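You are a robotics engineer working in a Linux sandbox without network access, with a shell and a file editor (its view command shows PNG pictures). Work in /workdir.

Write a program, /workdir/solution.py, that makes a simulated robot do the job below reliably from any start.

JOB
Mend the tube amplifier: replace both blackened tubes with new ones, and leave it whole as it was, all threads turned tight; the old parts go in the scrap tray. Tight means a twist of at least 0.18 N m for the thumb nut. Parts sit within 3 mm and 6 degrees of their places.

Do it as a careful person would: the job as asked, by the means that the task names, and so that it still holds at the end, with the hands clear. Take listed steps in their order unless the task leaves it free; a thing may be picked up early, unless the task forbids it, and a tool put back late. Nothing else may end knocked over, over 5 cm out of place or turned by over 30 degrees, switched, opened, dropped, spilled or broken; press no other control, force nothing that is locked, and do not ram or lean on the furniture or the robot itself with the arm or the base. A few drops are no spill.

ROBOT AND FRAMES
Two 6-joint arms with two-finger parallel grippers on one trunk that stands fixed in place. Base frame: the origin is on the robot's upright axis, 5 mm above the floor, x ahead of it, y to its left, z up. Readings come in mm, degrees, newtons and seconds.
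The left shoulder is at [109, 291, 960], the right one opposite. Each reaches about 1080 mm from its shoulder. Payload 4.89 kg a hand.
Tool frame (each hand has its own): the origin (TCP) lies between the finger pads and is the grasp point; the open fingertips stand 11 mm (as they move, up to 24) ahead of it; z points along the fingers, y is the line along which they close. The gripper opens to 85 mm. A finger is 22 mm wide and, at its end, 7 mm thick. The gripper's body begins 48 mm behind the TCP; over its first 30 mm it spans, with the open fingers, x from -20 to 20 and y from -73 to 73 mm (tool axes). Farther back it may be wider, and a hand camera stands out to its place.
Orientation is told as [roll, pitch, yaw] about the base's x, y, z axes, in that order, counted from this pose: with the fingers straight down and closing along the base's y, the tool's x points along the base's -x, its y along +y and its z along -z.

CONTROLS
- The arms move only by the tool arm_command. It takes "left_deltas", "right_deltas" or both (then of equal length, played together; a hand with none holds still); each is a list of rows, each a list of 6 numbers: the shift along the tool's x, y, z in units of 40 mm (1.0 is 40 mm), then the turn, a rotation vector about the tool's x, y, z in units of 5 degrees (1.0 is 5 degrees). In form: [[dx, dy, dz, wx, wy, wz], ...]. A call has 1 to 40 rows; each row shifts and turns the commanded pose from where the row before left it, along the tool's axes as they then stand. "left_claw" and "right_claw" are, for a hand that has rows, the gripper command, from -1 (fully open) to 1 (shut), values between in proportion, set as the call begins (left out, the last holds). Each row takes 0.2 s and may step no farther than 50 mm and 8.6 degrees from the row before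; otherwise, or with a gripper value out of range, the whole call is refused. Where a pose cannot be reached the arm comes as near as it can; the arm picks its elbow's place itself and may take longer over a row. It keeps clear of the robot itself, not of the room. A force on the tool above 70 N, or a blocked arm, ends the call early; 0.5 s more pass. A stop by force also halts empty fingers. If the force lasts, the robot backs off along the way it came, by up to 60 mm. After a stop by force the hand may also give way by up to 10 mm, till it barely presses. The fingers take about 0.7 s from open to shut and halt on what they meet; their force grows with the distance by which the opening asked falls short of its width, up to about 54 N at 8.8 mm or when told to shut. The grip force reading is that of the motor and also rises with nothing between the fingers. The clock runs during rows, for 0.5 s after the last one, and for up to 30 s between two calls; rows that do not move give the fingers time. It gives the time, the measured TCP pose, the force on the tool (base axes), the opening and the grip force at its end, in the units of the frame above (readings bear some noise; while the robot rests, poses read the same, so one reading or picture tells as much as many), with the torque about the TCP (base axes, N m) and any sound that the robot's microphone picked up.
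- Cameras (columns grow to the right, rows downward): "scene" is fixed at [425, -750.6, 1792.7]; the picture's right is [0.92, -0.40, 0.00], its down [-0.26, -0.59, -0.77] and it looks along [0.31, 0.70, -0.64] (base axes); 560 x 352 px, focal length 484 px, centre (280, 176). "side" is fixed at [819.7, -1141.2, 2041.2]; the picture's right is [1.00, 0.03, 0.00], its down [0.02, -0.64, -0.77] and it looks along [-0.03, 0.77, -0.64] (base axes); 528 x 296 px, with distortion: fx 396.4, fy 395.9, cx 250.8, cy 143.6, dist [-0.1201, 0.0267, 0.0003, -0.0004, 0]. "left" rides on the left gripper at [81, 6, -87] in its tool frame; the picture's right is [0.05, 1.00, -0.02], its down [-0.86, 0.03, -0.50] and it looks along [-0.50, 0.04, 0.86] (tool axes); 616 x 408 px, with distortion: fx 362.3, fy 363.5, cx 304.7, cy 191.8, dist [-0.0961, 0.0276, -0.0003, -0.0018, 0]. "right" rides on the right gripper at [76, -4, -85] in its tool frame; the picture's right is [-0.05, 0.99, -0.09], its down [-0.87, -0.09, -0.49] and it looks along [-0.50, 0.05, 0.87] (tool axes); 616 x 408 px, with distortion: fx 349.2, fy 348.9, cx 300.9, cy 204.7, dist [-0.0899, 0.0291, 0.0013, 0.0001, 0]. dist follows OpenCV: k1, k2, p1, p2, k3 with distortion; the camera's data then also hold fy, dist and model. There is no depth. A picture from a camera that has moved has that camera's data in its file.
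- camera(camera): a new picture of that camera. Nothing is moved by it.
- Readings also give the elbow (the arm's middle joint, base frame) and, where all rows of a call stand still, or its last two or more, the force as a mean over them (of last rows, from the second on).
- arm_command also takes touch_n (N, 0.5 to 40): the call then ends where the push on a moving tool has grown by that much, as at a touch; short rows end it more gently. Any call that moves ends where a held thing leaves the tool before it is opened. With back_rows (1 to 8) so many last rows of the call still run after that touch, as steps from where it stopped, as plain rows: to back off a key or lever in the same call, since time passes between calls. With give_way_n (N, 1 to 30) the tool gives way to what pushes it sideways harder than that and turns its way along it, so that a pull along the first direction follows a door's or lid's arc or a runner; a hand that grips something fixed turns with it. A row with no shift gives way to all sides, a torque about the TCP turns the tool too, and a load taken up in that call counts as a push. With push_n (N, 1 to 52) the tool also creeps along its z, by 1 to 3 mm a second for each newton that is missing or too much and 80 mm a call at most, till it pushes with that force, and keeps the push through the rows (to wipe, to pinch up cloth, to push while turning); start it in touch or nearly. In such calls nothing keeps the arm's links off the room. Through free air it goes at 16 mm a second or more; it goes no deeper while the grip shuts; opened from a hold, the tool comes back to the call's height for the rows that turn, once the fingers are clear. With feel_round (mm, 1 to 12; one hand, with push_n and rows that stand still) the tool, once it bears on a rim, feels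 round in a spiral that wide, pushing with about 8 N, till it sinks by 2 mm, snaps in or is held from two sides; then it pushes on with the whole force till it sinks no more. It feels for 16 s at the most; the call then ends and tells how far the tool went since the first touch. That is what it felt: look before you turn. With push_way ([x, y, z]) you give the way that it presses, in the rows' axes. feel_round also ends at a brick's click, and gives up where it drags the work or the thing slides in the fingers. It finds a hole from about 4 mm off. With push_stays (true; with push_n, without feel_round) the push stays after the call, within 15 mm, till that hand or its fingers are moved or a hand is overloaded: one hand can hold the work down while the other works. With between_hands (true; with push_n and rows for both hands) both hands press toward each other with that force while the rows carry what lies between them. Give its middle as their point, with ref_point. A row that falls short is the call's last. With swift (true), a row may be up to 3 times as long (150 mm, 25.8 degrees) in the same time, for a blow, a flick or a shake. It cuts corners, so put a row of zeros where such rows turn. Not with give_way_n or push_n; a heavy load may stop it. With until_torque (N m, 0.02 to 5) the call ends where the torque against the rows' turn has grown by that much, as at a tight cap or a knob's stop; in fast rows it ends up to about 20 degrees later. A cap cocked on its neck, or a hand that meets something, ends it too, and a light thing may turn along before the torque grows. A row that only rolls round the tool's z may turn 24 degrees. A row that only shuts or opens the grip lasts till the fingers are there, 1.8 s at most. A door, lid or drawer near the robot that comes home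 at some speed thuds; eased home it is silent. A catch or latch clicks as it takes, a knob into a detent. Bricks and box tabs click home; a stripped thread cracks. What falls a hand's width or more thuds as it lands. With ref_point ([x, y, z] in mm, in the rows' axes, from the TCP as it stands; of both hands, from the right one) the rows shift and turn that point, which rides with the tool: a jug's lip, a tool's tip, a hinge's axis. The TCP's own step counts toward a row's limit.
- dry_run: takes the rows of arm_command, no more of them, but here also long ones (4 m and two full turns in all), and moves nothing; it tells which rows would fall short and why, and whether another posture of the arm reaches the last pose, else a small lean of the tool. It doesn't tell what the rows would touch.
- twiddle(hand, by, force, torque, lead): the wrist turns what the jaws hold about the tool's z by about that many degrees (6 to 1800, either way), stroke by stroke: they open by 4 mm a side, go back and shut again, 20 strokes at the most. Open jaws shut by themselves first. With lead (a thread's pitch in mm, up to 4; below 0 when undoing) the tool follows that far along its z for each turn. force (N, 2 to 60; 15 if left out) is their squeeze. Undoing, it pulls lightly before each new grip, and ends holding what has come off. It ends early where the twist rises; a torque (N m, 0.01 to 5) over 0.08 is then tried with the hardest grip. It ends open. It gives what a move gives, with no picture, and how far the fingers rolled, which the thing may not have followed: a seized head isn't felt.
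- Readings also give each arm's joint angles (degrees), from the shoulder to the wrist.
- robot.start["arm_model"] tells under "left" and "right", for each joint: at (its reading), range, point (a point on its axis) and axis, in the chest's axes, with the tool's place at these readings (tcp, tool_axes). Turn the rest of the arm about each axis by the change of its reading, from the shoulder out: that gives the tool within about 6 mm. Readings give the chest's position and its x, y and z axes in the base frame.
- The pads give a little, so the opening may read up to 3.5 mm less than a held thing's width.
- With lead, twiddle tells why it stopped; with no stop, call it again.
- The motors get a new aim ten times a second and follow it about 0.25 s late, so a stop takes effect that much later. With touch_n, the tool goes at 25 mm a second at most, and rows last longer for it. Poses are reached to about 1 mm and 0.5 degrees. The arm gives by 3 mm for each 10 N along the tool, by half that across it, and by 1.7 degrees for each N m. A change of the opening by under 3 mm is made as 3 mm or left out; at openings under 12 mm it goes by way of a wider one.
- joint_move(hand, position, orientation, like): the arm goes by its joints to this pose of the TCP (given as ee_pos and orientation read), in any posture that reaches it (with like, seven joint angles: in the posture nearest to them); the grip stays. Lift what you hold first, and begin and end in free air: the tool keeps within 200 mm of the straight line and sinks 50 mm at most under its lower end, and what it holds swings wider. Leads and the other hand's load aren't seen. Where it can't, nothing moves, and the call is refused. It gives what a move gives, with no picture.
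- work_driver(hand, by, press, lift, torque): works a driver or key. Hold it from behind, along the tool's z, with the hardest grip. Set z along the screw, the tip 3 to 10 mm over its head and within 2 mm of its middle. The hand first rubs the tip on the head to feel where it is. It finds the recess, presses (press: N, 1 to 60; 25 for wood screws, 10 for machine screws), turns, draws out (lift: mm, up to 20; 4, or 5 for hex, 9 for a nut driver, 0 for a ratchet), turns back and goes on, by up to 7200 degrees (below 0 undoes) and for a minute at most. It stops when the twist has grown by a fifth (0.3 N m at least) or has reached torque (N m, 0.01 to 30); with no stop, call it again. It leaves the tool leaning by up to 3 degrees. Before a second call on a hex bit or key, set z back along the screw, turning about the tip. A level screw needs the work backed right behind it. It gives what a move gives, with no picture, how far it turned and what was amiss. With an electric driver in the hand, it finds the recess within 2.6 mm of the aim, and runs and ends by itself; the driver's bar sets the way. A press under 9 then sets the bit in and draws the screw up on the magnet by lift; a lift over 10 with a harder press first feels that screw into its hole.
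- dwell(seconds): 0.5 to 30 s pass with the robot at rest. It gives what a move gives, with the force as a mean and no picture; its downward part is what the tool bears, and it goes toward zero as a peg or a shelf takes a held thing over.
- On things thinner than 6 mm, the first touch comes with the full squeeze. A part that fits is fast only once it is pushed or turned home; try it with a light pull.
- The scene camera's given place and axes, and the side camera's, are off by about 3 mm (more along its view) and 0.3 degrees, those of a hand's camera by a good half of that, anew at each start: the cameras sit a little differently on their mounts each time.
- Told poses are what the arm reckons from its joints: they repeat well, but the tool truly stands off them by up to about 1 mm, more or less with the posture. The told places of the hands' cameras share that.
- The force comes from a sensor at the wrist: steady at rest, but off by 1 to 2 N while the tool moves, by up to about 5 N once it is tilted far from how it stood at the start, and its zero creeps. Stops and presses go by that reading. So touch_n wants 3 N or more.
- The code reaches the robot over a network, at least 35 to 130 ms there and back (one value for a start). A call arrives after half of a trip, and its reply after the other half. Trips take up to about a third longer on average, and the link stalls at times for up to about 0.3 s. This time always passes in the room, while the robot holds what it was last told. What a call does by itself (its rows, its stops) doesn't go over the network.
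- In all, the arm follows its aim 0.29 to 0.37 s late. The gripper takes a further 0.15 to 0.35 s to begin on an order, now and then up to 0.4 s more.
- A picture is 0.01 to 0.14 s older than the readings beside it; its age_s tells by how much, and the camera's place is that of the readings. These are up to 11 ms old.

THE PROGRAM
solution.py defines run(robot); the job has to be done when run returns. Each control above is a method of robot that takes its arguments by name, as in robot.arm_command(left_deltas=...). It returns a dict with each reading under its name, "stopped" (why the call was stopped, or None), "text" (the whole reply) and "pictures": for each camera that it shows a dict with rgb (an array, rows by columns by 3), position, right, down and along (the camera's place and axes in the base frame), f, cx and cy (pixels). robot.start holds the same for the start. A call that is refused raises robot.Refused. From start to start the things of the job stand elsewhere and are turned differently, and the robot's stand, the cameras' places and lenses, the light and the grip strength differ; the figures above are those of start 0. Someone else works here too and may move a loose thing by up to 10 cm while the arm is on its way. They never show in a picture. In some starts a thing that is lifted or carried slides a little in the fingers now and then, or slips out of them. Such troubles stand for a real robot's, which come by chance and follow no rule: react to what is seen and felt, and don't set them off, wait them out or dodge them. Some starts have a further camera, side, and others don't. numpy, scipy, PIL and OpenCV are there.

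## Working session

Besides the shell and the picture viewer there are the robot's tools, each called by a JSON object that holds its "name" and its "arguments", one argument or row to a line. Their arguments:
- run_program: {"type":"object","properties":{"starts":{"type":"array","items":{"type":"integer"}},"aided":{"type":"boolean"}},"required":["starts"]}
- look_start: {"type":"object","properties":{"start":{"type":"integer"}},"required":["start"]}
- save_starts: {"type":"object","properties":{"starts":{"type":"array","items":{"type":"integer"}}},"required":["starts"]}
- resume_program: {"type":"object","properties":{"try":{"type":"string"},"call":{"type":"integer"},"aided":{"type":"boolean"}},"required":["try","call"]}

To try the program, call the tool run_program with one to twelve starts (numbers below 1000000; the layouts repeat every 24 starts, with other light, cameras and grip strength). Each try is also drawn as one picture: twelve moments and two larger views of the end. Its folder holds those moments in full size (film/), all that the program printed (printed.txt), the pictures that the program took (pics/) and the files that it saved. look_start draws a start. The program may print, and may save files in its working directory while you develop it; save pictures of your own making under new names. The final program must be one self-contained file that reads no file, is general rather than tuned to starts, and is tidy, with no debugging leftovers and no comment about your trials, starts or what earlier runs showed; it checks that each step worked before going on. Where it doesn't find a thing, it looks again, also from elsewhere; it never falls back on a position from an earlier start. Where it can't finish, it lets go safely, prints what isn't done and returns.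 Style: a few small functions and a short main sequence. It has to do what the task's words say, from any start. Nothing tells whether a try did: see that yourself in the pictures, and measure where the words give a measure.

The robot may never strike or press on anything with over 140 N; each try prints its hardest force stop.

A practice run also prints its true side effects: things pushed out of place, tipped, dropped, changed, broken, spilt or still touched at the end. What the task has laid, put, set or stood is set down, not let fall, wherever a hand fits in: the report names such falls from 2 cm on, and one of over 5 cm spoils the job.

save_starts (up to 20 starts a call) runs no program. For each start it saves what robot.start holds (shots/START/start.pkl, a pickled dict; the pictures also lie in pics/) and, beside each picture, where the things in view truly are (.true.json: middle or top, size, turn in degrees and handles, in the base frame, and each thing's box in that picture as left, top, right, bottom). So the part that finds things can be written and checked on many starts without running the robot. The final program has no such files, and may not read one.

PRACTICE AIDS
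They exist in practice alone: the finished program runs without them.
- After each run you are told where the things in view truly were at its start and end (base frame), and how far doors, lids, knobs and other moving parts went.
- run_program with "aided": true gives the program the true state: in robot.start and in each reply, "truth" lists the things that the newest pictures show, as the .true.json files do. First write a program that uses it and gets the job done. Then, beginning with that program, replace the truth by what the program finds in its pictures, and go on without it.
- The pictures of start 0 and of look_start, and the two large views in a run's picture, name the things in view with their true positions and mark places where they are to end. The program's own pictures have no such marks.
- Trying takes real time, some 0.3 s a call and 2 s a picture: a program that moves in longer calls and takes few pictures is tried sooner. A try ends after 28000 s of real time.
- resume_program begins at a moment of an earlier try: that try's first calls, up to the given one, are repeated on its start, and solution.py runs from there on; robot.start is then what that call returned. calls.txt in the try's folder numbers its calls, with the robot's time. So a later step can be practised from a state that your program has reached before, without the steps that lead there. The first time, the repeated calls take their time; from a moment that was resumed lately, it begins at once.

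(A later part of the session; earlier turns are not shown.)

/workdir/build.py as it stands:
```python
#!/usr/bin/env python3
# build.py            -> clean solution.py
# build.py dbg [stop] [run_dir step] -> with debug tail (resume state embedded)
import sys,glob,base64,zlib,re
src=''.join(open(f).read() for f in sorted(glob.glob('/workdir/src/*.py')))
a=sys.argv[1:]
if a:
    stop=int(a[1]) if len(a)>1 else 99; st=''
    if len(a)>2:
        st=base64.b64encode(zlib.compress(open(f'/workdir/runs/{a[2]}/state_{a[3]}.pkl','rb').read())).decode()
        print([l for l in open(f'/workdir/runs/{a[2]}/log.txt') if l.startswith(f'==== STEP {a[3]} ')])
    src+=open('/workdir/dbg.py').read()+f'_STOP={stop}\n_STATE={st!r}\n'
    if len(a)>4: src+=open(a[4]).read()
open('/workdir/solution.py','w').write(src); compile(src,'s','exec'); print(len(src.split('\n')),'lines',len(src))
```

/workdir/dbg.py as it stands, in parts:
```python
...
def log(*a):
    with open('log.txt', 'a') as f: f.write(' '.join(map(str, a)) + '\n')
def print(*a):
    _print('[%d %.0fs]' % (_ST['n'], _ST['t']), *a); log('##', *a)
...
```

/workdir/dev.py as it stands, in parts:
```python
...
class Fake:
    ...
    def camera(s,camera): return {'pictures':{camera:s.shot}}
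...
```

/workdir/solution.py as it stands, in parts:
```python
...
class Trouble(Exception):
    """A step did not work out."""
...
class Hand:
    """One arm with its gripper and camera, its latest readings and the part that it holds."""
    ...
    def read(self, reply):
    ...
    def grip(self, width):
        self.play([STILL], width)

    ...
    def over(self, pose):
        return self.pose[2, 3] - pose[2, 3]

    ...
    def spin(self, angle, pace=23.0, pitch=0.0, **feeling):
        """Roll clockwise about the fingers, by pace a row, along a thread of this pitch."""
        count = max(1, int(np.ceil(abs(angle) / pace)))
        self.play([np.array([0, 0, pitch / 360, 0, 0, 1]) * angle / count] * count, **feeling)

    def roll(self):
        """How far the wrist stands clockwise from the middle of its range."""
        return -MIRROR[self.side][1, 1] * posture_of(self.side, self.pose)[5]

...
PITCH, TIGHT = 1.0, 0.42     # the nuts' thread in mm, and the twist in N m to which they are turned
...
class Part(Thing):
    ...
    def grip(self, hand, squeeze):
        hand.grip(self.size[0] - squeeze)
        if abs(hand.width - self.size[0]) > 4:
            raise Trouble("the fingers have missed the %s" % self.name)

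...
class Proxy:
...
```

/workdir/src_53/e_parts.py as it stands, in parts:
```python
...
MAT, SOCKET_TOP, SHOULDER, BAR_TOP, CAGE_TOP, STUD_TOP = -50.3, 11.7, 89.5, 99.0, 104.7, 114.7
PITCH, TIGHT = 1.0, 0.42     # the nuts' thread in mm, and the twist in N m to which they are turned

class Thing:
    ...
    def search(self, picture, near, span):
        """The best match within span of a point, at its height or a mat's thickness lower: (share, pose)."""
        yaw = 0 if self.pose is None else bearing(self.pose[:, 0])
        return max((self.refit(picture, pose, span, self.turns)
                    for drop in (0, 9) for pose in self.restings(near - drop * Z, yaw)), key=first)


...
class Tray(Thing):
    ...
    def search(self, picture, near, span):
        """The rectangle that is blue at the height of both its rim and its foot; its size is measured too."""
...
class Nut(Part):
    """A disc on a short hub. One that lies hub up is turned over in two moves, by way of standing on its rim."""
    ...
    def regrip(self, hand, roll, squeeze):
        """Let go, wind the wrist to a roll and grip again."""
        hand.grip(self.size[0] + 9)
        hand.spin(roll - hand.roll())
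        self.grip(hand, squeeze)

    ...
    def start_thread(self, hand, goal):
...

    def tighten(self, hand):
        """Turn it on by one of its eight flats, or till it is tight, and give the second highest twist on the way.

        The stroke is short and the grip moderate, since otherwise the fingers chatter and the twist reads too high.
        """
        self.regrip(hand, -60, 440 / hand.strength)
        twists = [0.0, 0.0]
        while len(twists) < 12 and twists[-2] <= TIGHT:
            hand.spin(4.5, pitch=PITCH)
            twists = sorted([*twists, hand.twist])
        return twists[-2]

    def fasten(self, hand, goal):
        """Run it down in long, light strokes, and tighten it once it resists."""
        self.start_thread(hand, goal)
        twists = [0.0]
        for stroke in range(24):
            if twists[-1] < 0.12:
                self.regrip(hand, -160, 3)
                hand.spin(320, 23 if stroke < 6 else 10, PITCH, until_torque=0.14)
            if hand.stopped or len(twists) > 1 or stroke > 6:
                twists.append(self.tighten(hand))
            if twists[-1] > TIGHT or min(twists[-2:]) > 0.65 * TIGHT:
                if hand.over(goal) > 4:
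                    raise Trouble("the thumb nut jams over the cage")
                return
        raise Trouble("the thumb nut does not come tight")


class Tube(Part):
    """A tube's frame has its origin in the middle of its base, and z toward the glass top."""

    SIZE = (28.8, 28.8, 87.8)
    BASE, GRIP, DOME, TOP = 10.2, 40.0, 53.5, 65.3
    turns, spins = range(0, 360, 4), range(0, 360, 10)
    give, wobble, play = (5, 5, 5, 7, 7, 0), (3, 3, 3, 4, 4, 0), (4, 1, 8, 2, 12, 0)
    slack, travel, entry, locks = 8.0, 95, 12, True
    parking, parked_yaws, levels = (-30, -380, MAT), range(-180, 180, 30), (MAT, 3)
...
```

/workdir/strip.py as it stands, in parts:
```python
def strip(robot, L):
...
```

```bash
cd /workdir && grep -n "STEP 1[23]" runs/053_start169/log.txt; awk '/STEP 12/,/STEP 13/' runs/053_start169/log.txt | tail -45 | cut -c1-230
```

```text
517:==== STEP 12 mount thumb nut call 382 t 865.1
656:==== STEP 13 mount thumb nut call 510 t 1071.8
467 1020.2 put/fasten/tighten/spin l 1   -> [756.7 335.5 921. ] [ 0.1  0.1 50.9] F [ 0.2 -0.9  0. ] T [0.13, 0.03, 0.03] w 24.5 g 39.5  
468 1021.1 put/fasten/tighten/spin l 1   -> [756.7 335.5 921. ] [ 0.1  0.1 46.4] F [-0.3 -0.9 -0.5] T [0.15, -0.05, 0.04] w 24.5 g 39.6  
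469 1022.1 put/fasten/tighten/spin l 1   -> [756.8 335.5 921. ] [ 0.1  0.1 41.7] F [ 0.2 -0.6  0.1] T [0.11, 0.01, 0.04] w 24.5 g 39.6  
470 1023.0 put/fasten/tighten/spin l 1   -> [756.8 335.5 921. ] [ 0.1  0.1 37.3] F [ 0.1 -0.7  0.1] T [0.13, 0.0, 0.04] w 24.5 g 39.6  
471 1024.0 put/fasten/tighten/spin l 1   -> [756.8 335.5 920.9] [ 0.1  0.1 33. ] F [ 0.7 -1.2 -0.3] T [0.19, 0.08, 0.02] w 24.5 g 39.6  
472 1024.9 put/fasten/tighten/spin l 1   -> [756.8 335.4 920.9] [ 0.1  0.  28.3] F [ 0.2 -0.4 -0.2] T [0.07, 0.02, 0.04] w 24.5 g 39.7  
473 1025.9 put/fasten/tighten/spin l 1   -> [756.8 335.4 920.9] [ 0.1  0.  23.9] F [ 0.3 -0.4  0.4] T [0.05, 0.04, 0.03] w 24.5 g 39.6  
474 1026.8 put/fasten/tighten/spin l 1   -> [756.8 335.4 920.9] [ 0.1  0.  19.3] F [ 0.2 -0.6 -0.5] T [0.09, 0.01, 0.06] w 24.5 g 39.4  
475 1028.0 put/fasten/regrip/grip l 1 W33.6  -> [756.9 335.4 921. ] [ 0.4  0.4 19.2] F [ 0.2 -0.4 -0.2] T [0.08, 0.03, 0.01] w 34.0 g 0.2  
476 1030.2 put/fasten/regrip/spin l 7   -> [756.9 335.5 920.7] [  0.2  -0.3 163.9] F [ 0.2 -0.5  0. ] T [0.11, 0.03, 0.02] w 34.0 g 0.0  
477 1032.0 fasten/regrip/grip/grip l 1 W21.6  -> [757.  335.2 921.1] [  0.1  -0.2 163.9] F [-0.1 -0.4  0. ] T [0.08, -0.02, -0.01] w 23.9 g 20.3  
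478 1034.2 mount/put/fasten/spin l 32  {'until_torque': 0.14} -> [756.8 335.1 921.2] [  0.   -0.1 121.5] F [ 1.4 -0.2 -0.9] T [0.06, 0.13, 0.0] w 23.9 g 20.5 stopped in row 5 (left hand): the torque grew by the amount asked; the c
479 1035.8 fasten/tighten/regrip/grip l 1 W33.6  -> [756.9 335.1 921.2] [  0.1  -0.1 121.7] F [ 0.   0.  -0.4] T [0.04, 0.01, 0.01] w 34.0 g 0.1  
480 1037.1 fasten/tighten/regrip/spin l 3   -> [756.8 335.2 921.1] [ 0.1 -0.1 64.3] F [ 0.3  0.1 -0.4] T [0.03, 0.05, 0.01] w 34.0 g 0.2  
481 1038.5 tighten/regrip/grip/grip l 1 W19.2  -> [756.6 335.4 921.2] [ 0.1 -0.1 64.3] F [ 0.4 -0.2 -0.2] T [0.11, 0.08, 0.0] w 24.8 g 39.8  
482 1039.4 put/fasten/tighten/spin l 1   -> [756.5 335.4 921.2] [ 0.1 -0.1 59.7] F [ 0.6 -0.9 -0.4] T [0.15, 0.08, 0.03] w 24.8 g 40.2  
483 1040.4 put/fasten/tighten/spin l 1   -> [756.5 335.4 921.2] [ 0.1 -0.1 55.3] F [ 0.1 -0.5 -0.4] T [0.12, 0.01, 0.03] w 24.8 g 40.5  
484 1041.3 put/fasten/tighten/spin l 1   -> [756.5 335.4 921.1] [ 0.1 -0.1 50.8] F [ 0.2 -0.2 -0.2] T [0.1, 0.03, 0.03] w 24.8 g 40.2  
485 1042.3 put/fasten/tighten/spin l 1   -> [756.5 335.4 921.1] [ 0.1 -0.1 46.4] F [ 0.3 -0.4  0.1] T [0.09, 0.04, 0.03] w 24.8 g 40.3  
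486 1043.5 put/fasten/tighten/spin l 1   -> [756.5 335.4 921.1] [ 0.1 -0.1 41.9] F [ 0.2 -0.1 -0.1] T [0.03, 0.02, 0.04] w 24.8 g 39.8  
487 1044.4 put/fasten/tighten/spin l 1   -> [756.5 335.4 921.1] [ 0.1 -0.1 37.4] F [-0.2 -0.5 -0.4] T [0.1, -0.03, 0.06] w 24.8 g 40.5  
488 1045.4 put/fasten/tighten/spin l 1   -> [756.5 335.4 921.1] [ 0.1 -0.1 33. ] F [ 0.4 -0.4  0.2] T [0.14, 0.04, 0.06] w 24.8 g 40.3  
489 1046.3 put/fasten/tighten/spin l 1   -> [756.5 335.4 921.1] [ 0.1 -0.1 28.6] F [ 0.3 -0.4 -0.5] T [0.1, 0.03, 0.06] w 24.8 g 40.1  
490 1047.4 put/fasten/tighten/spin l 1   -> [756.5 335.4 921.1] [ 0.1 -0.1 23.8] F [ 0.4 -0.4  0.2] T [0.14, 0.06, 0.06] w 24.8 g 40.3  
491 1048.3 put/fasten/tighten/spin l 1   -> [756.5 335.5 921.1] [ 0.1 -0.1 19.5] F [ 0.1  0.  -0.5] T [0.04, 0.01, 0.12] w 24.8 g 40.2  
492 1049.7 put/fasten/regrip/grip l 1 W33.6  -> [756.5 335.5 921. ] [ 0.1 -0.1 19. ] F [ 0.   0.  -0.1] T [0.04, 0.01, 0.01] w 33.1 g 0.1  
493 1051.8 put/fasten/regrip/spin l 7   -> [756.6 335.5 921. ] [  0.1  -0.1 164.2] F [ 0.2 -1.   0.1] T [0.15, 0.03, 0.01] w 33.1 g 0.0  
494 1053.2 fasten/regrip/grip/grip l 1 W21.6  -> [756.7 335.5 921.2] [  0.1  -0.1 164.3] F [ 0.4 -0.1  0.8] T [0.06, -0.01, 0.02] w 23.6 g 12.9  
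495 1054.6 mount/put/fasten/spin l 32  {'until_torque': 0.14} -> [756.7 335.5 921.2] [  0.1  -0.1 136.5] F [ 0.7 -0.3 -0.1] T [0.1, 0.06, -0.02] w 23.6 g 13.0 stopped in row 4 (left hand): the torque grew by the amount asked; the 
496 1055.8 fasten/tighten/regrip/grip l 1 W33.6  -> [756.6 335.5 921.1] [  0.1  -0.1 137.3] F [ 0.2 -0.2 -0.5] T [0.06, 0.04, 0.0] w 34.0 g 0.1  
497 1057.3 fasten/tighten/regrip/spin l 4   -> [756.5 335.5 921. ] [ 0.  -0.1 64.1] F [-0.1 -0.4  0.1] T [0.11, -0.01, 0.02] w 34.0 g 0.2  
498 1058.9 tighten/regrip/grip/grip l 1 W19.2  -> [756.6 335.5 921.1] [ 0.  -0.1 64.1] F [-0.4 -0.5  0.1] T [0.09, -0.07, 0.01] w 25.2 g 48.3  
499 1059.8 put/fasten/tighten/spin l 1   -> [756.6 335.5 921.1] [ 0.  -0.1 59.4] F [ 0.6 -1.1  0. ] T [0.19, 0.1, 0.04] w 25.2 g 47.7  
500 1060.8 put/fasten/tighten/spin l 1   -> [756.6 335.5 921.1] [ 0.  -0.1 55.2] F [ 0.5 -0.9 -0.6] T [0.14, 0.06, 0.06] w 25.2 g 48.2  
501 1061.7 put/fasten/tighten/spin l 1   -> [756.6 335.5 921.1] [ 0.  -0.1 50.6] F [ 0.4 -0.6 -0.4] T [0.1, 0.04, 0.05] w 25.2 g 48.0  
502 1062.7 put/fasten/tighten/spin l 1   -> [756.6 335.5 921.1] [ 0.  -0.1 46.3] F [ 0.3 -0.4  0. ] T [0.08, 0.02, 0.05] w 25.2 g 48.2  
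503 1063.6 put/fasten/tighten/spin l 1   -> [756.6 335.5 921.1] [ 0.  -0.1 41.7] F [ 0.2 -0.1 -0.6] T [0.06, 0.02, 0.06] w 25.2 g 47.8  
504 1064.6 put/fasten/tighten/spin l 1   -> [756.6 335.5 921. ] [ 0.   0.  37.3] F [ 0.5 -0.3 -0.3] T [0.07, 0.07, 0.09] w 25.2 g 47.9  
505 1065.5 put/fasten/tighten/spin l 1   -> [756.6 335.5 921. ] [ 0.   0.  33.1] F [ 0.7 -0.6 -0.4] T [0.04, 0.07, 0.28] w 25.2 g 47.8  
506 1066.5 put/fasten/tighten/spin l 1   -> [756.6 335.5 921. ] [ 0.   0.  29.1] F [ 1.4 -0.2  0.2] T [0.03, 0.15, 0.51] w 25.2 g 47.6  
507 1067.4 put/fasten/tighten/spin l 1   -> [756.5 335.5 921. ] [ 0.   0.  24.5] F [ 0.4 -0.9  0. ] T [0.14, 0.09, 0.45] w 25.2 g 47.5  
508 1068.8 mount/put/release/grip l 1 W31.6  -> [756.5 335.5 921. ] [ 0.   0.  23.5] F [ 0.2 -0.9 -0.4] T [0.18, 0.02, -0.01] w 31.7 g 0.0  
509 1070.3 put/release/rise/move l 4   -> [756.4 335.4 960.9] [ 0.   0.  23.5] F [ 0.1 -0.3  0. ] T [0.08, 0.02, 0.0] w 31.7 g 0.0  
510 1071.8 mount/put/release/move l 3   -> [756.8 335.4 995.8] [ 0.  -0.1 23.5] F [ 0.1 -0.4 -0.5] T [0.08, 0.03, 0.0] w 31.7 g 0.0  
==== STEP 13 mount thumb nut call 510 t 1071.8
```

```bash
cd /workdir && cat x_nut.py; sed -n 80,100p dbg.py
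```

```text
def run(robot):
    robot = Proxy(robot)
    start = dict(robot.dwell(seconds=0.5)); start['pictures'] = {'left': robot.camera(camera='left')['pictures']['left']}
    robot.start = start; h = Hand(robot, 'left'); n = Nut(1.005)
    def true(tag):
        t = robot.camera(camera='left').get('truth'); t = t if isinstance(t, list) else sum(t.values(), [])
        o = [(o['yaw'], o['centre'][2], o['tilt']) for o in t if 'nut' in o['name'] and abs(o['centre'][1] - h.pose[1, 3]) < 20]
        _print(tag, o, 'roll %.0f w %.1f' % (h.roll(), h.width), end='; ')

    def stroke(roll, squeeze, count, step=5):
        h.grip(34.4); h.spin(roll - h.roll()); h.grip(25.3 - squeeze); tw = []
        for i in range(count):
            h.spin(step, pitch=PITCH); tw.append(int(100 * h.twist))
            if abs(h.twist) > .9: break
        true('%d sq%d' % (roll, squeeze)); _print(tw); return max(tw)

    stroke(20, 15, 9); stroke(20, 3, 9); stroke(-160, 15, 9); stroke(110, 15, 9)
    for k in range(16):
        if stroke(-80, 15, 9) > 70: break
    stroke(-80, 15, 9, -5); stroke(-80, 15, 9, -5); stroke(-80, 15, 9, -5)
    for k in range(4): stroke(-80, 4, 9)
    except Exception:
        print('FAILED', traceback.format_exc()[-700:])
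```

```bash
cd /workdir && cat > x_nut2.py <<'E'
def run(robot):
    robot = Proxy(robot)
    start = dict(robot.dwell(seconds=0.5)); start['pictures'] = {'left': robot.camera(camera='left')['pictures']['left']}
    robot.start = start; h = Hand(robot, 'left')
    def true(tag):
        t = robot.camera(camera='left').get('truth'); t = t if isinstance(t, list) else sum(t.values(), [])
        o = [(o['yaw'], o['centre'][2], o['foot_top_z']) for o in t if 'nut' in o['name'] and abs(o['centre'][1] - h.pose[1, 3]) < 20]
        _print(tag, o, 'roll %.0f w %.1f' % (h.roll(), h.width), end='; ')

    def stroke(roll, squeeze, count, step=4.5):
        h.grip(34); h.spin(roll - h.roll()); h.grip(24.8 - squeeze); tw = []
        for i in range(count):
            h.spin(step, pitch=PITCH); tw.append(int(100 * h.twist))
            if abs(h.twist) > .7: break
        true('%d sq%d' % (roll, squeeze)); _print(tw); return max(tw)

    true('start')
    for k in range(10):
        if stroke(-60, 6, 10) > 70 and k > 1: break
    stroke(-60, 6, 10, -4.5); stroke(-60, 6, 10, -4.5)
E
./build.py dbg && cat x_nut2.py >> solution.py
```

```text
1783 lines 87218
```

{"name": "resume_program", "arguments": {
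  "try": "053_start169",
  "call": 507,
  "aided": true
}}

```text
start 169: the simulator could not run this start; take another
```

{"name": "resume_program", "arguments": {
  "try": "053_start169",
  "call": 508,
  "aided": true
}}

```text
start 169: the program ran to its end; ended at 1236 s after 171 calls; force stops 0; side effects: wj cage is still touched; wj thumb is still touched; picture: runs/055_start169/film.png
truly, at the start (base frame, mm): tube cage middle [771.0, 392.0, 846.0], turned -102.0 degrees; red-based tube middle [891.0, 345.0, 761.0], turned -103.0 degrees; red-based tube middle [883.0, 6.0, 753.0], turned -74.0 degrees; thumb nut middle [784.0, 449.0, 905.0], turned -57.0 degrees; thumb nut middle [758.0, 335.0, 905.0], turned -27.0 degrees; blackened tube middle [776.0, 417.0, 839.0], turned -102.0 degrees; blackened tube middle [765.0, 367.0, 839.0], turned -102.0 degrees; scrap tray top [713.0, 212.0, 750.0], turned -103.0 degrees
truly, at the end (base frame, mm): tube cage middle [769.0, 391.0, 846.0], turned -104.0 degrees; red-based tube middle [764.0, 367.0, 839.0], turned -102.0 degrees; red-based tube middle [775.0, 417.0, 839.0], turned 88.0 degrees; thumb nut middle [778.0, 668.0, 752.0], turned -123.0 degrees; thumb nut middle [756.0, 335.0, 903.0], turned -140.0 degrees; blackened tube middle [705.0, 184.0, 765.0], turned 86.0 degrees; blackened tube middle [717.0, 237.0, 765.0], turned -87.0 degrees; scrap tray top [712.0, 212.0, 750.0], turned -103.0 degrees; amplifier chassis middle [773.0, 430.0, 827.0], turned -103.0 degrees; repair board middle [764.0, 422.0, 749.0], turned -88.0 degrees; scrap tray middle [712.0, 212.0, 761.0], turned -103.0 degrees
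start [(-152.0, 904.0, [898.0, 910.0])] roll -19 w 31.7; -60 sq6 [(164.0, 904.0, [898.0, 910.0])] roll -16 w 24.8; [1, 5, 5, 5, 7, 6, 7, 26, 28, 37]
-60 sq6 [(119.0, 904.0, [898.0, 910.0])] roll -15 w 24.8; [3, 2, 3, 4, 5, 5, 5, 4, 15, 22]
-60 sq6 [(75.0, 904.0, [897.0, 910.0])] roll -16 w 24.8; [2, 3, 4, 4, 6, 5, 4, 8, 25, 30]
-60 sq6 [(30.0, 903.0, [897.0, 910.0])] roll -15 w 24.8; [3, 1, 2, 3, 4, 5, 4, 5, 4, 18]
-60 sq6 [(-15.0, 903.0, [897.0, 909.0])] roll -15 w 24.8; [2, 3, 3, 4, 4, 4, 6, 4, 6, 17]
-60 sq6 [(-58.0, 903.0, [897.0, 909.0])] roll -16 w 24.8; [2, 3, 6, 9, 8, 21, 23, 27, 39, 33]
-60 sq6 [(-102.0, 903.0, [897.0, 909.0])] roll -15 w 24.5; [6, 8, 5, 13, 15, 8, 17, 16, 13, 22]
-60 sq6 [(-144.0, 903.0, [897.0, 909.0])] roll -15 w 24.5; [19, 20, 23, 20, 21, 27, 21, 23, 30, 14]
-60 sq6 [(175.0, 903.0, [897.0, 909.0])] roll -16 w 23.9; [13, 30, 34, 35, 33, 38, 37, 39, 40, 40]
-60 sq6 [(134.0, 903.0, [897.0, 909.0])] roll -16 w 23.6; [42, 47, 45, 43, 36, 55, 45, 59, 55, 57]
-60 sq6 [(177.0, 903.0, [897.0, 909.0])] roll -104 w 23.6; [-39, -35, -34, -40, -36, -35, -28, -28, -26, -31]
-60 sq6 [(-140.0, 903.0, [897.0, 909.0])] roll -105 w 23.6; [-28, -27, -22, -18, -23, -27, -19, -7, -12, -18]
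```

```bash
cd /workdir; cat st.py; grep -n "STEP 1[23]" runs/049_start143/log.txt; python3 - <<'E'
import re
for f in ['049_start143','052_start160']:
    print(f); cur=[]
    for l in open(f'/workdir/runs/{f}/log.txt'):
        if 'STEP 1' in l and 'thumb' in l: print(l.strip())
        if 'tighten/spin' in l and 'regrip' not in l:
            cur.append((int(100*float(re.search(r' T \[.*?, .*?, (.*?)\]',l)[1])),re.search(r' w ([\d.]+)',l)[1],re.search(r' g (\d+)',l)[1]))
        elif cur:
            print('  g',cur[0][2],'w',cur[0][1],cur[-1][1],[c[0] for c in cur]); cur=[]
        if '##' in l: print(l.strip())
E
```

```text
import re,sys
run,a,b=sys.argv[1],*map(int,sys.argv[2:4]); k=0
for l in open(f'runs/{run}/log.txt'):
    m=re.match(r'(\d+) \S+ (\S+) .*-> \[(.*?)\] \[(.*?)\] F \[(.*?)\] T \[(.*?)\] w (\S+) g (\S+)(.*)',l)
    if not(m and a<=int(m[1])<=b): continue
    T=[float(x) for x in m[6].split(',')]
    if m[2].endswith('fasten/spin'): print(m[1],'FAST z',m[3].split()[2],'yaw',m[4].split()[2],'Fz',m[5].split()[2],'T',T[2],'w',m[7],'g',m[8],m[9][:18]); k=0
    elif m[2].endswith('tighten/spin'):
        if k%5==0: print(m[1],'z',m[3].split()[2],'F',' '.join(m[5].split()),'g',m[8],end=': ')
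        k+=1; print('%d(%s)'%(100*T[2],m[7]),end=' ' if k%5 else '\n')
482:==== STEP 12 mount thumb nut call 355 t 824.7
689:==== STEP 13 mount thumb nut call 552 t 1082.6
049_start143
==== STEP 1 park thumb nut call 73 t 195.1
==== STEP 12 mount thumb nut call 355 t 824.7
  g 87 w 24.4 24.0 [3, 1, 3, 2, 0, 1, 1, 3, 2, 1, 1, 2, 2, 2, 2, 1, 1, 3, -1, 2, 2, 2, 1, 1, 2, 3, 3, 2, 2, 2]
  g 87 w 25.2 25.2 [0, 0, 0, 2, 0, 2, 0, 0, 1, 0, 2, 2, 1, 4, 4, 5, 4, 3, 4, 3, 5, 4, 5, 6, 5, 4, 5, 5, 7, 7]
  g 87 w 25.2 25.2 [1, 0, 1, 2, 2, 3, 0, 1, 2, 4, 2, 2, 0, 1, 1, 0, 0, 0, 1, -1, 0, 3, 6, 9, 16, 9, 30, 8, 9, 10]
  g 88 w 24.4 23.6 [28, 21, 7, 15, 13, 12, 12, 12, 30, 39, 8, 15, 18, 16, 19, 17, 21, 21, 20, 23, 23, 21, 26, 28, 26, 20, 23, 35, 26, 27]
  g 87 w 25.2 25.2 [112, 103, 89]
==== STEP 13 mount thumb nut call 552 t 1082.6
  g 87 w 25.2 25.2 [2, 2, 1, 2, 0, 0, 1, 1, 2, 3, 2, 2, 2, 2, 2, 2, 2, 0, 1, 2, 0, 1, 0, 1, 1, 1, 1, 3, 2, 2]
  g 87 w 24.0 24.0 [1, 0, -1, 2, 1, 2, 1, 1, 1, 1, 1, 2, 1, 2, 3, 2, 2, 1, 3, 3, 2, 2, 2, 1, 1, 3, 2, 0, 1, 3]
  g 87 w 23.6 23.6 [14, 14, 24, 20, 28, 26, 25, 2, 8, 5, 5, 10, 9, 10, 11, 5, 5, 17, 0, 13, 17, 16, 21, 13, 9, 20, 22, 28, 22, 31]
  g 87 w 24.8 24.4 [28, 14, 34, 20, 37, 36, 0, -6, 0, 18, -5, 41, -2, -3, 42, 10, 27, 1, 38, 37, 20, 9, 15, 30, 39, 35, 34, 4, 44, 37]
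  g 88 w 25.2 25.2 [52, 59, 50]
## done to step 13
052_start160
==== STEP 1 park thumb nut call 68 t 154.2
==== STEP 12 mount thumb nut call 416 t 940.8
  g 56 w 24.8 24.8 [-1, 1, -1, 1, -1]
  g 31 w 25.5 25.5 [-4, -1, 30, 44, 37]
  g 32 w 26.5 25.2 [6, 1, -8, 24, 30]
  g 33 w 26.5 24.8 [9, 2, -5, 9, 26]
  g 34 w 26.5 24.8 [12, 6, -4, 2, 31]
  g 32 w 26.5 24.8 [14, 7, -2, -3, 25]
  g 33 w 26.5 24.8 [13, 5, -2, -9, 24]
  g 33 w 26.5 24.8 [13, 7, -1, -9, 24]
  g 33 w 26.5 24.8 [17, 6, -1, -8, 27]
  g 33 w 26.5 24.8 [15, 6, -1, -9, 23]
  g 34 w 26.9 24.8 [15, 7, 0, -8, 23]
  g 33 w 26.9 24.8 [16, 7, -3, -10, 22]
  g 33 w 26.5 24.8 [15, 7, 0, -6, 23]
  g 33 w 26.9 24.8 [13, 6, 2, -8, 23]
  g 33 w 26.9 24.8 [16, 6, -2, -7, 19]
  g 33 w 26.9 24.8 [14, 7, 0, -8, 19]
  g 34 w 26.9 24.8 [14, 10, 0, -10, 13]
  g 33 w 26.9 24.8 [16, 10, 2, -10, 15]
  g 33 w 26.9 24.8 [17, 8, 2, -5, 16]
  g 33 w 26.9 24.8 [18, 9, 4, -4, 14]
  g 33 w 26.9 24.8 [16, 10, 0, -4, 16]
  g 33 w 26.9 24.8 [17, 8, 0, -7, 8]
  g 33 w 26.9 24.8 [18, 12, 3, -4, 9]
  g 33 w 26.9 24.8 [17, 10, 2, -4, 10]
  g 33 w 26.9 24.8 [19, 10, 5, -4, 9]
  g 34 w 26.9 24.8 [16, 9, 2, -5, 11]
## Trying anew, as the thumb nut does not come tight
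  g 33 w 26.5 26.5 [-2, 1, 0, -1, -1]
  g 33 w 26.9 26.9 [-1, -1, -1, -2, 0]
  g 33 w 26.5 26.5 [0, 0, -2, -1, -1]
  g 54 w 24.8 24.8 [-1, -1, -1, -2, -2]
  g 31 w 25.8 24.8 [1, -5, 7, 14, 17]
  g 33 w 26.9 26.5 [20, 21, 20, 19, 9]
  g 55 w 25.5 25.5 [55, 67, 56, 32, 33]
==== STEP 13 mount thumb nut call 876 t 1617.6
  g 34 w 26.9 25.5 [25, 15, 10, 4, -5]
  g 33 w 26.5 26.5 [19, 10, 14, 24, 24]
  g 52 w 24.8 24.8 [13, 28, 32, 36, 34]
  g 33 w 26.5 24.8 [7, 5, -1, -7, 23]
  g 33 w 26.5 24.8 [14, 6, -4, -10, 25]
  g 33 w 26.5 24.8 [13, 3, -2, -10, 23]
  g 33 w 26.9 24.8 [17, 6, 0, -8, 20]
  g 33 w 26.9 24.8 [14, 6, -1, -9, 17]
  g 34 w 26.9 24.8 [15, 7, 0, -10, 18]
  g 33 w 26.9 24.8 [16, 10, -2, -9, 20]
  g 33 w 26.9 24.8 [16, 8, 0, -9, 17]
  g 33 w 26.9 24.8 [15, 6, 0, -8, 17]
  g 33 w 26.9 24.8 [14, 11, 2, -7, 19]
  g 32 w 26.9 24.8 [17, 9, 0, -5, 12]
  g 33 w 26.9 24.8 [15, 11, 1, -7, 16]
  g 33 w 26.9 24.8 [14, 8, 2, -8, 14]
  g 33 w 26.9 24.8 [18, 6, 1, -5, 17]
  g 33 w 26.9 24.8 [16, 9, -1, -9, 17]
  g 33 w 26.9 24.8 [16, 10, 2, -5, 15]
  g 33 w 26.9 24.8 [16, 9, 0, -9, 16]
  g 34 w 26.9 24.8 [18, 8, 2, -6, 14]
  g 34 w 26.9 24.8 [14, 8, 0, -11, 15]
  g 33 w 26.9 24.8 [15, 9, 2, -5, 12]
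  g 34 w 26.9 24.8 [14, 8, 0, -7, 15]
  g 33 w 26.9 24.8 [18, 10, 1, -5, 13]
  g 33 w 26.9 24.8 [13, 11, 0, -4, 14]
## Trying anew, as the thumb nut does not come tight
  g 33 w 26.9 26.9 [1, -1, 1, 0, 0]
  g 55 w 24.8 25.2 [65, 66, 71, 34, 33]
## done to step 13
```

```bash
cd /workdir && python3 - <<'E'
p='src/e_parts.py'; s=open(p).read()
a=s.index('    def tighten(self, hand):'); b=s.index('class Tube(Part):')
s=s[:a]+'''    def tighten(self, hand):
        """Grip it anew by two of its eight flats, turn it on a little and give the median twist on the way.

        The stroke is short and the grip moderate, since otherwise the twist can rise while the nut is still loose.
        """
        self.regrip(hand, hand.roll() % 45 - 90, 440 / hand.strength)
        twists = np.zeros(5)
        for step in range(len(twists)):
            if np.median(twists) <= TIGHT:
                hand.spin(5, pitch=PITCH)
                twists[step] = hand.twist
        return np.median(twists)

    def fasten(self, hand, goal):
        """Run it down in long, light strokes, and tighten it once it resists."""
        self.start_thread(hand, goal)
        twists = [0.0]
        for stroke in range(40):
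            if twists[-1] < 0.12:
                self.regrip(hand, -160, 3)
                hand.spin(320, 23 if stroke < 6 else 10, PITCH, until_torque=0.14)
            if hand.stopped or len(twists) > 1 or stroke > 6:
                twists.append(self.tighten(hand))
            if twists[-1] > TIGHT or min(twists[-2:]) > 0.75 * TIGHT:
                if hand.over(goal) > 4:
                    raise Trouble("the thumb nut jams over the cage")
                return
        raise Trouble("the thumb nut does not come tight")


'''+s[b:]
s=s.replace('PITCH, TIGHT = 1.0, 0.42','PITCH, TIGHT = 1.0, 0.36')
open(p,'w').write(s)
E
cat > x_audit.py <<'E'
_fasten = Nut.fasten
def audit(self, hand, goal):
    _fasten(self, hand, goal)
    self.regrip(hand, hand.roll() - 5, 440 / hand.strength); tw = []
    for a in (-4, -4, -4, -4, 8, 4, 4, 4, 4):
        hand.spin(a, pitch=PITCH); tw.append(int(100 * hand.twist))
    print('AUDIT', tw)
Nut.fasten = audit
E
./build.py dbg && cat x_audit.py >> solution.py && cp -r src src_56
```

```text
1784 lines 87256
```

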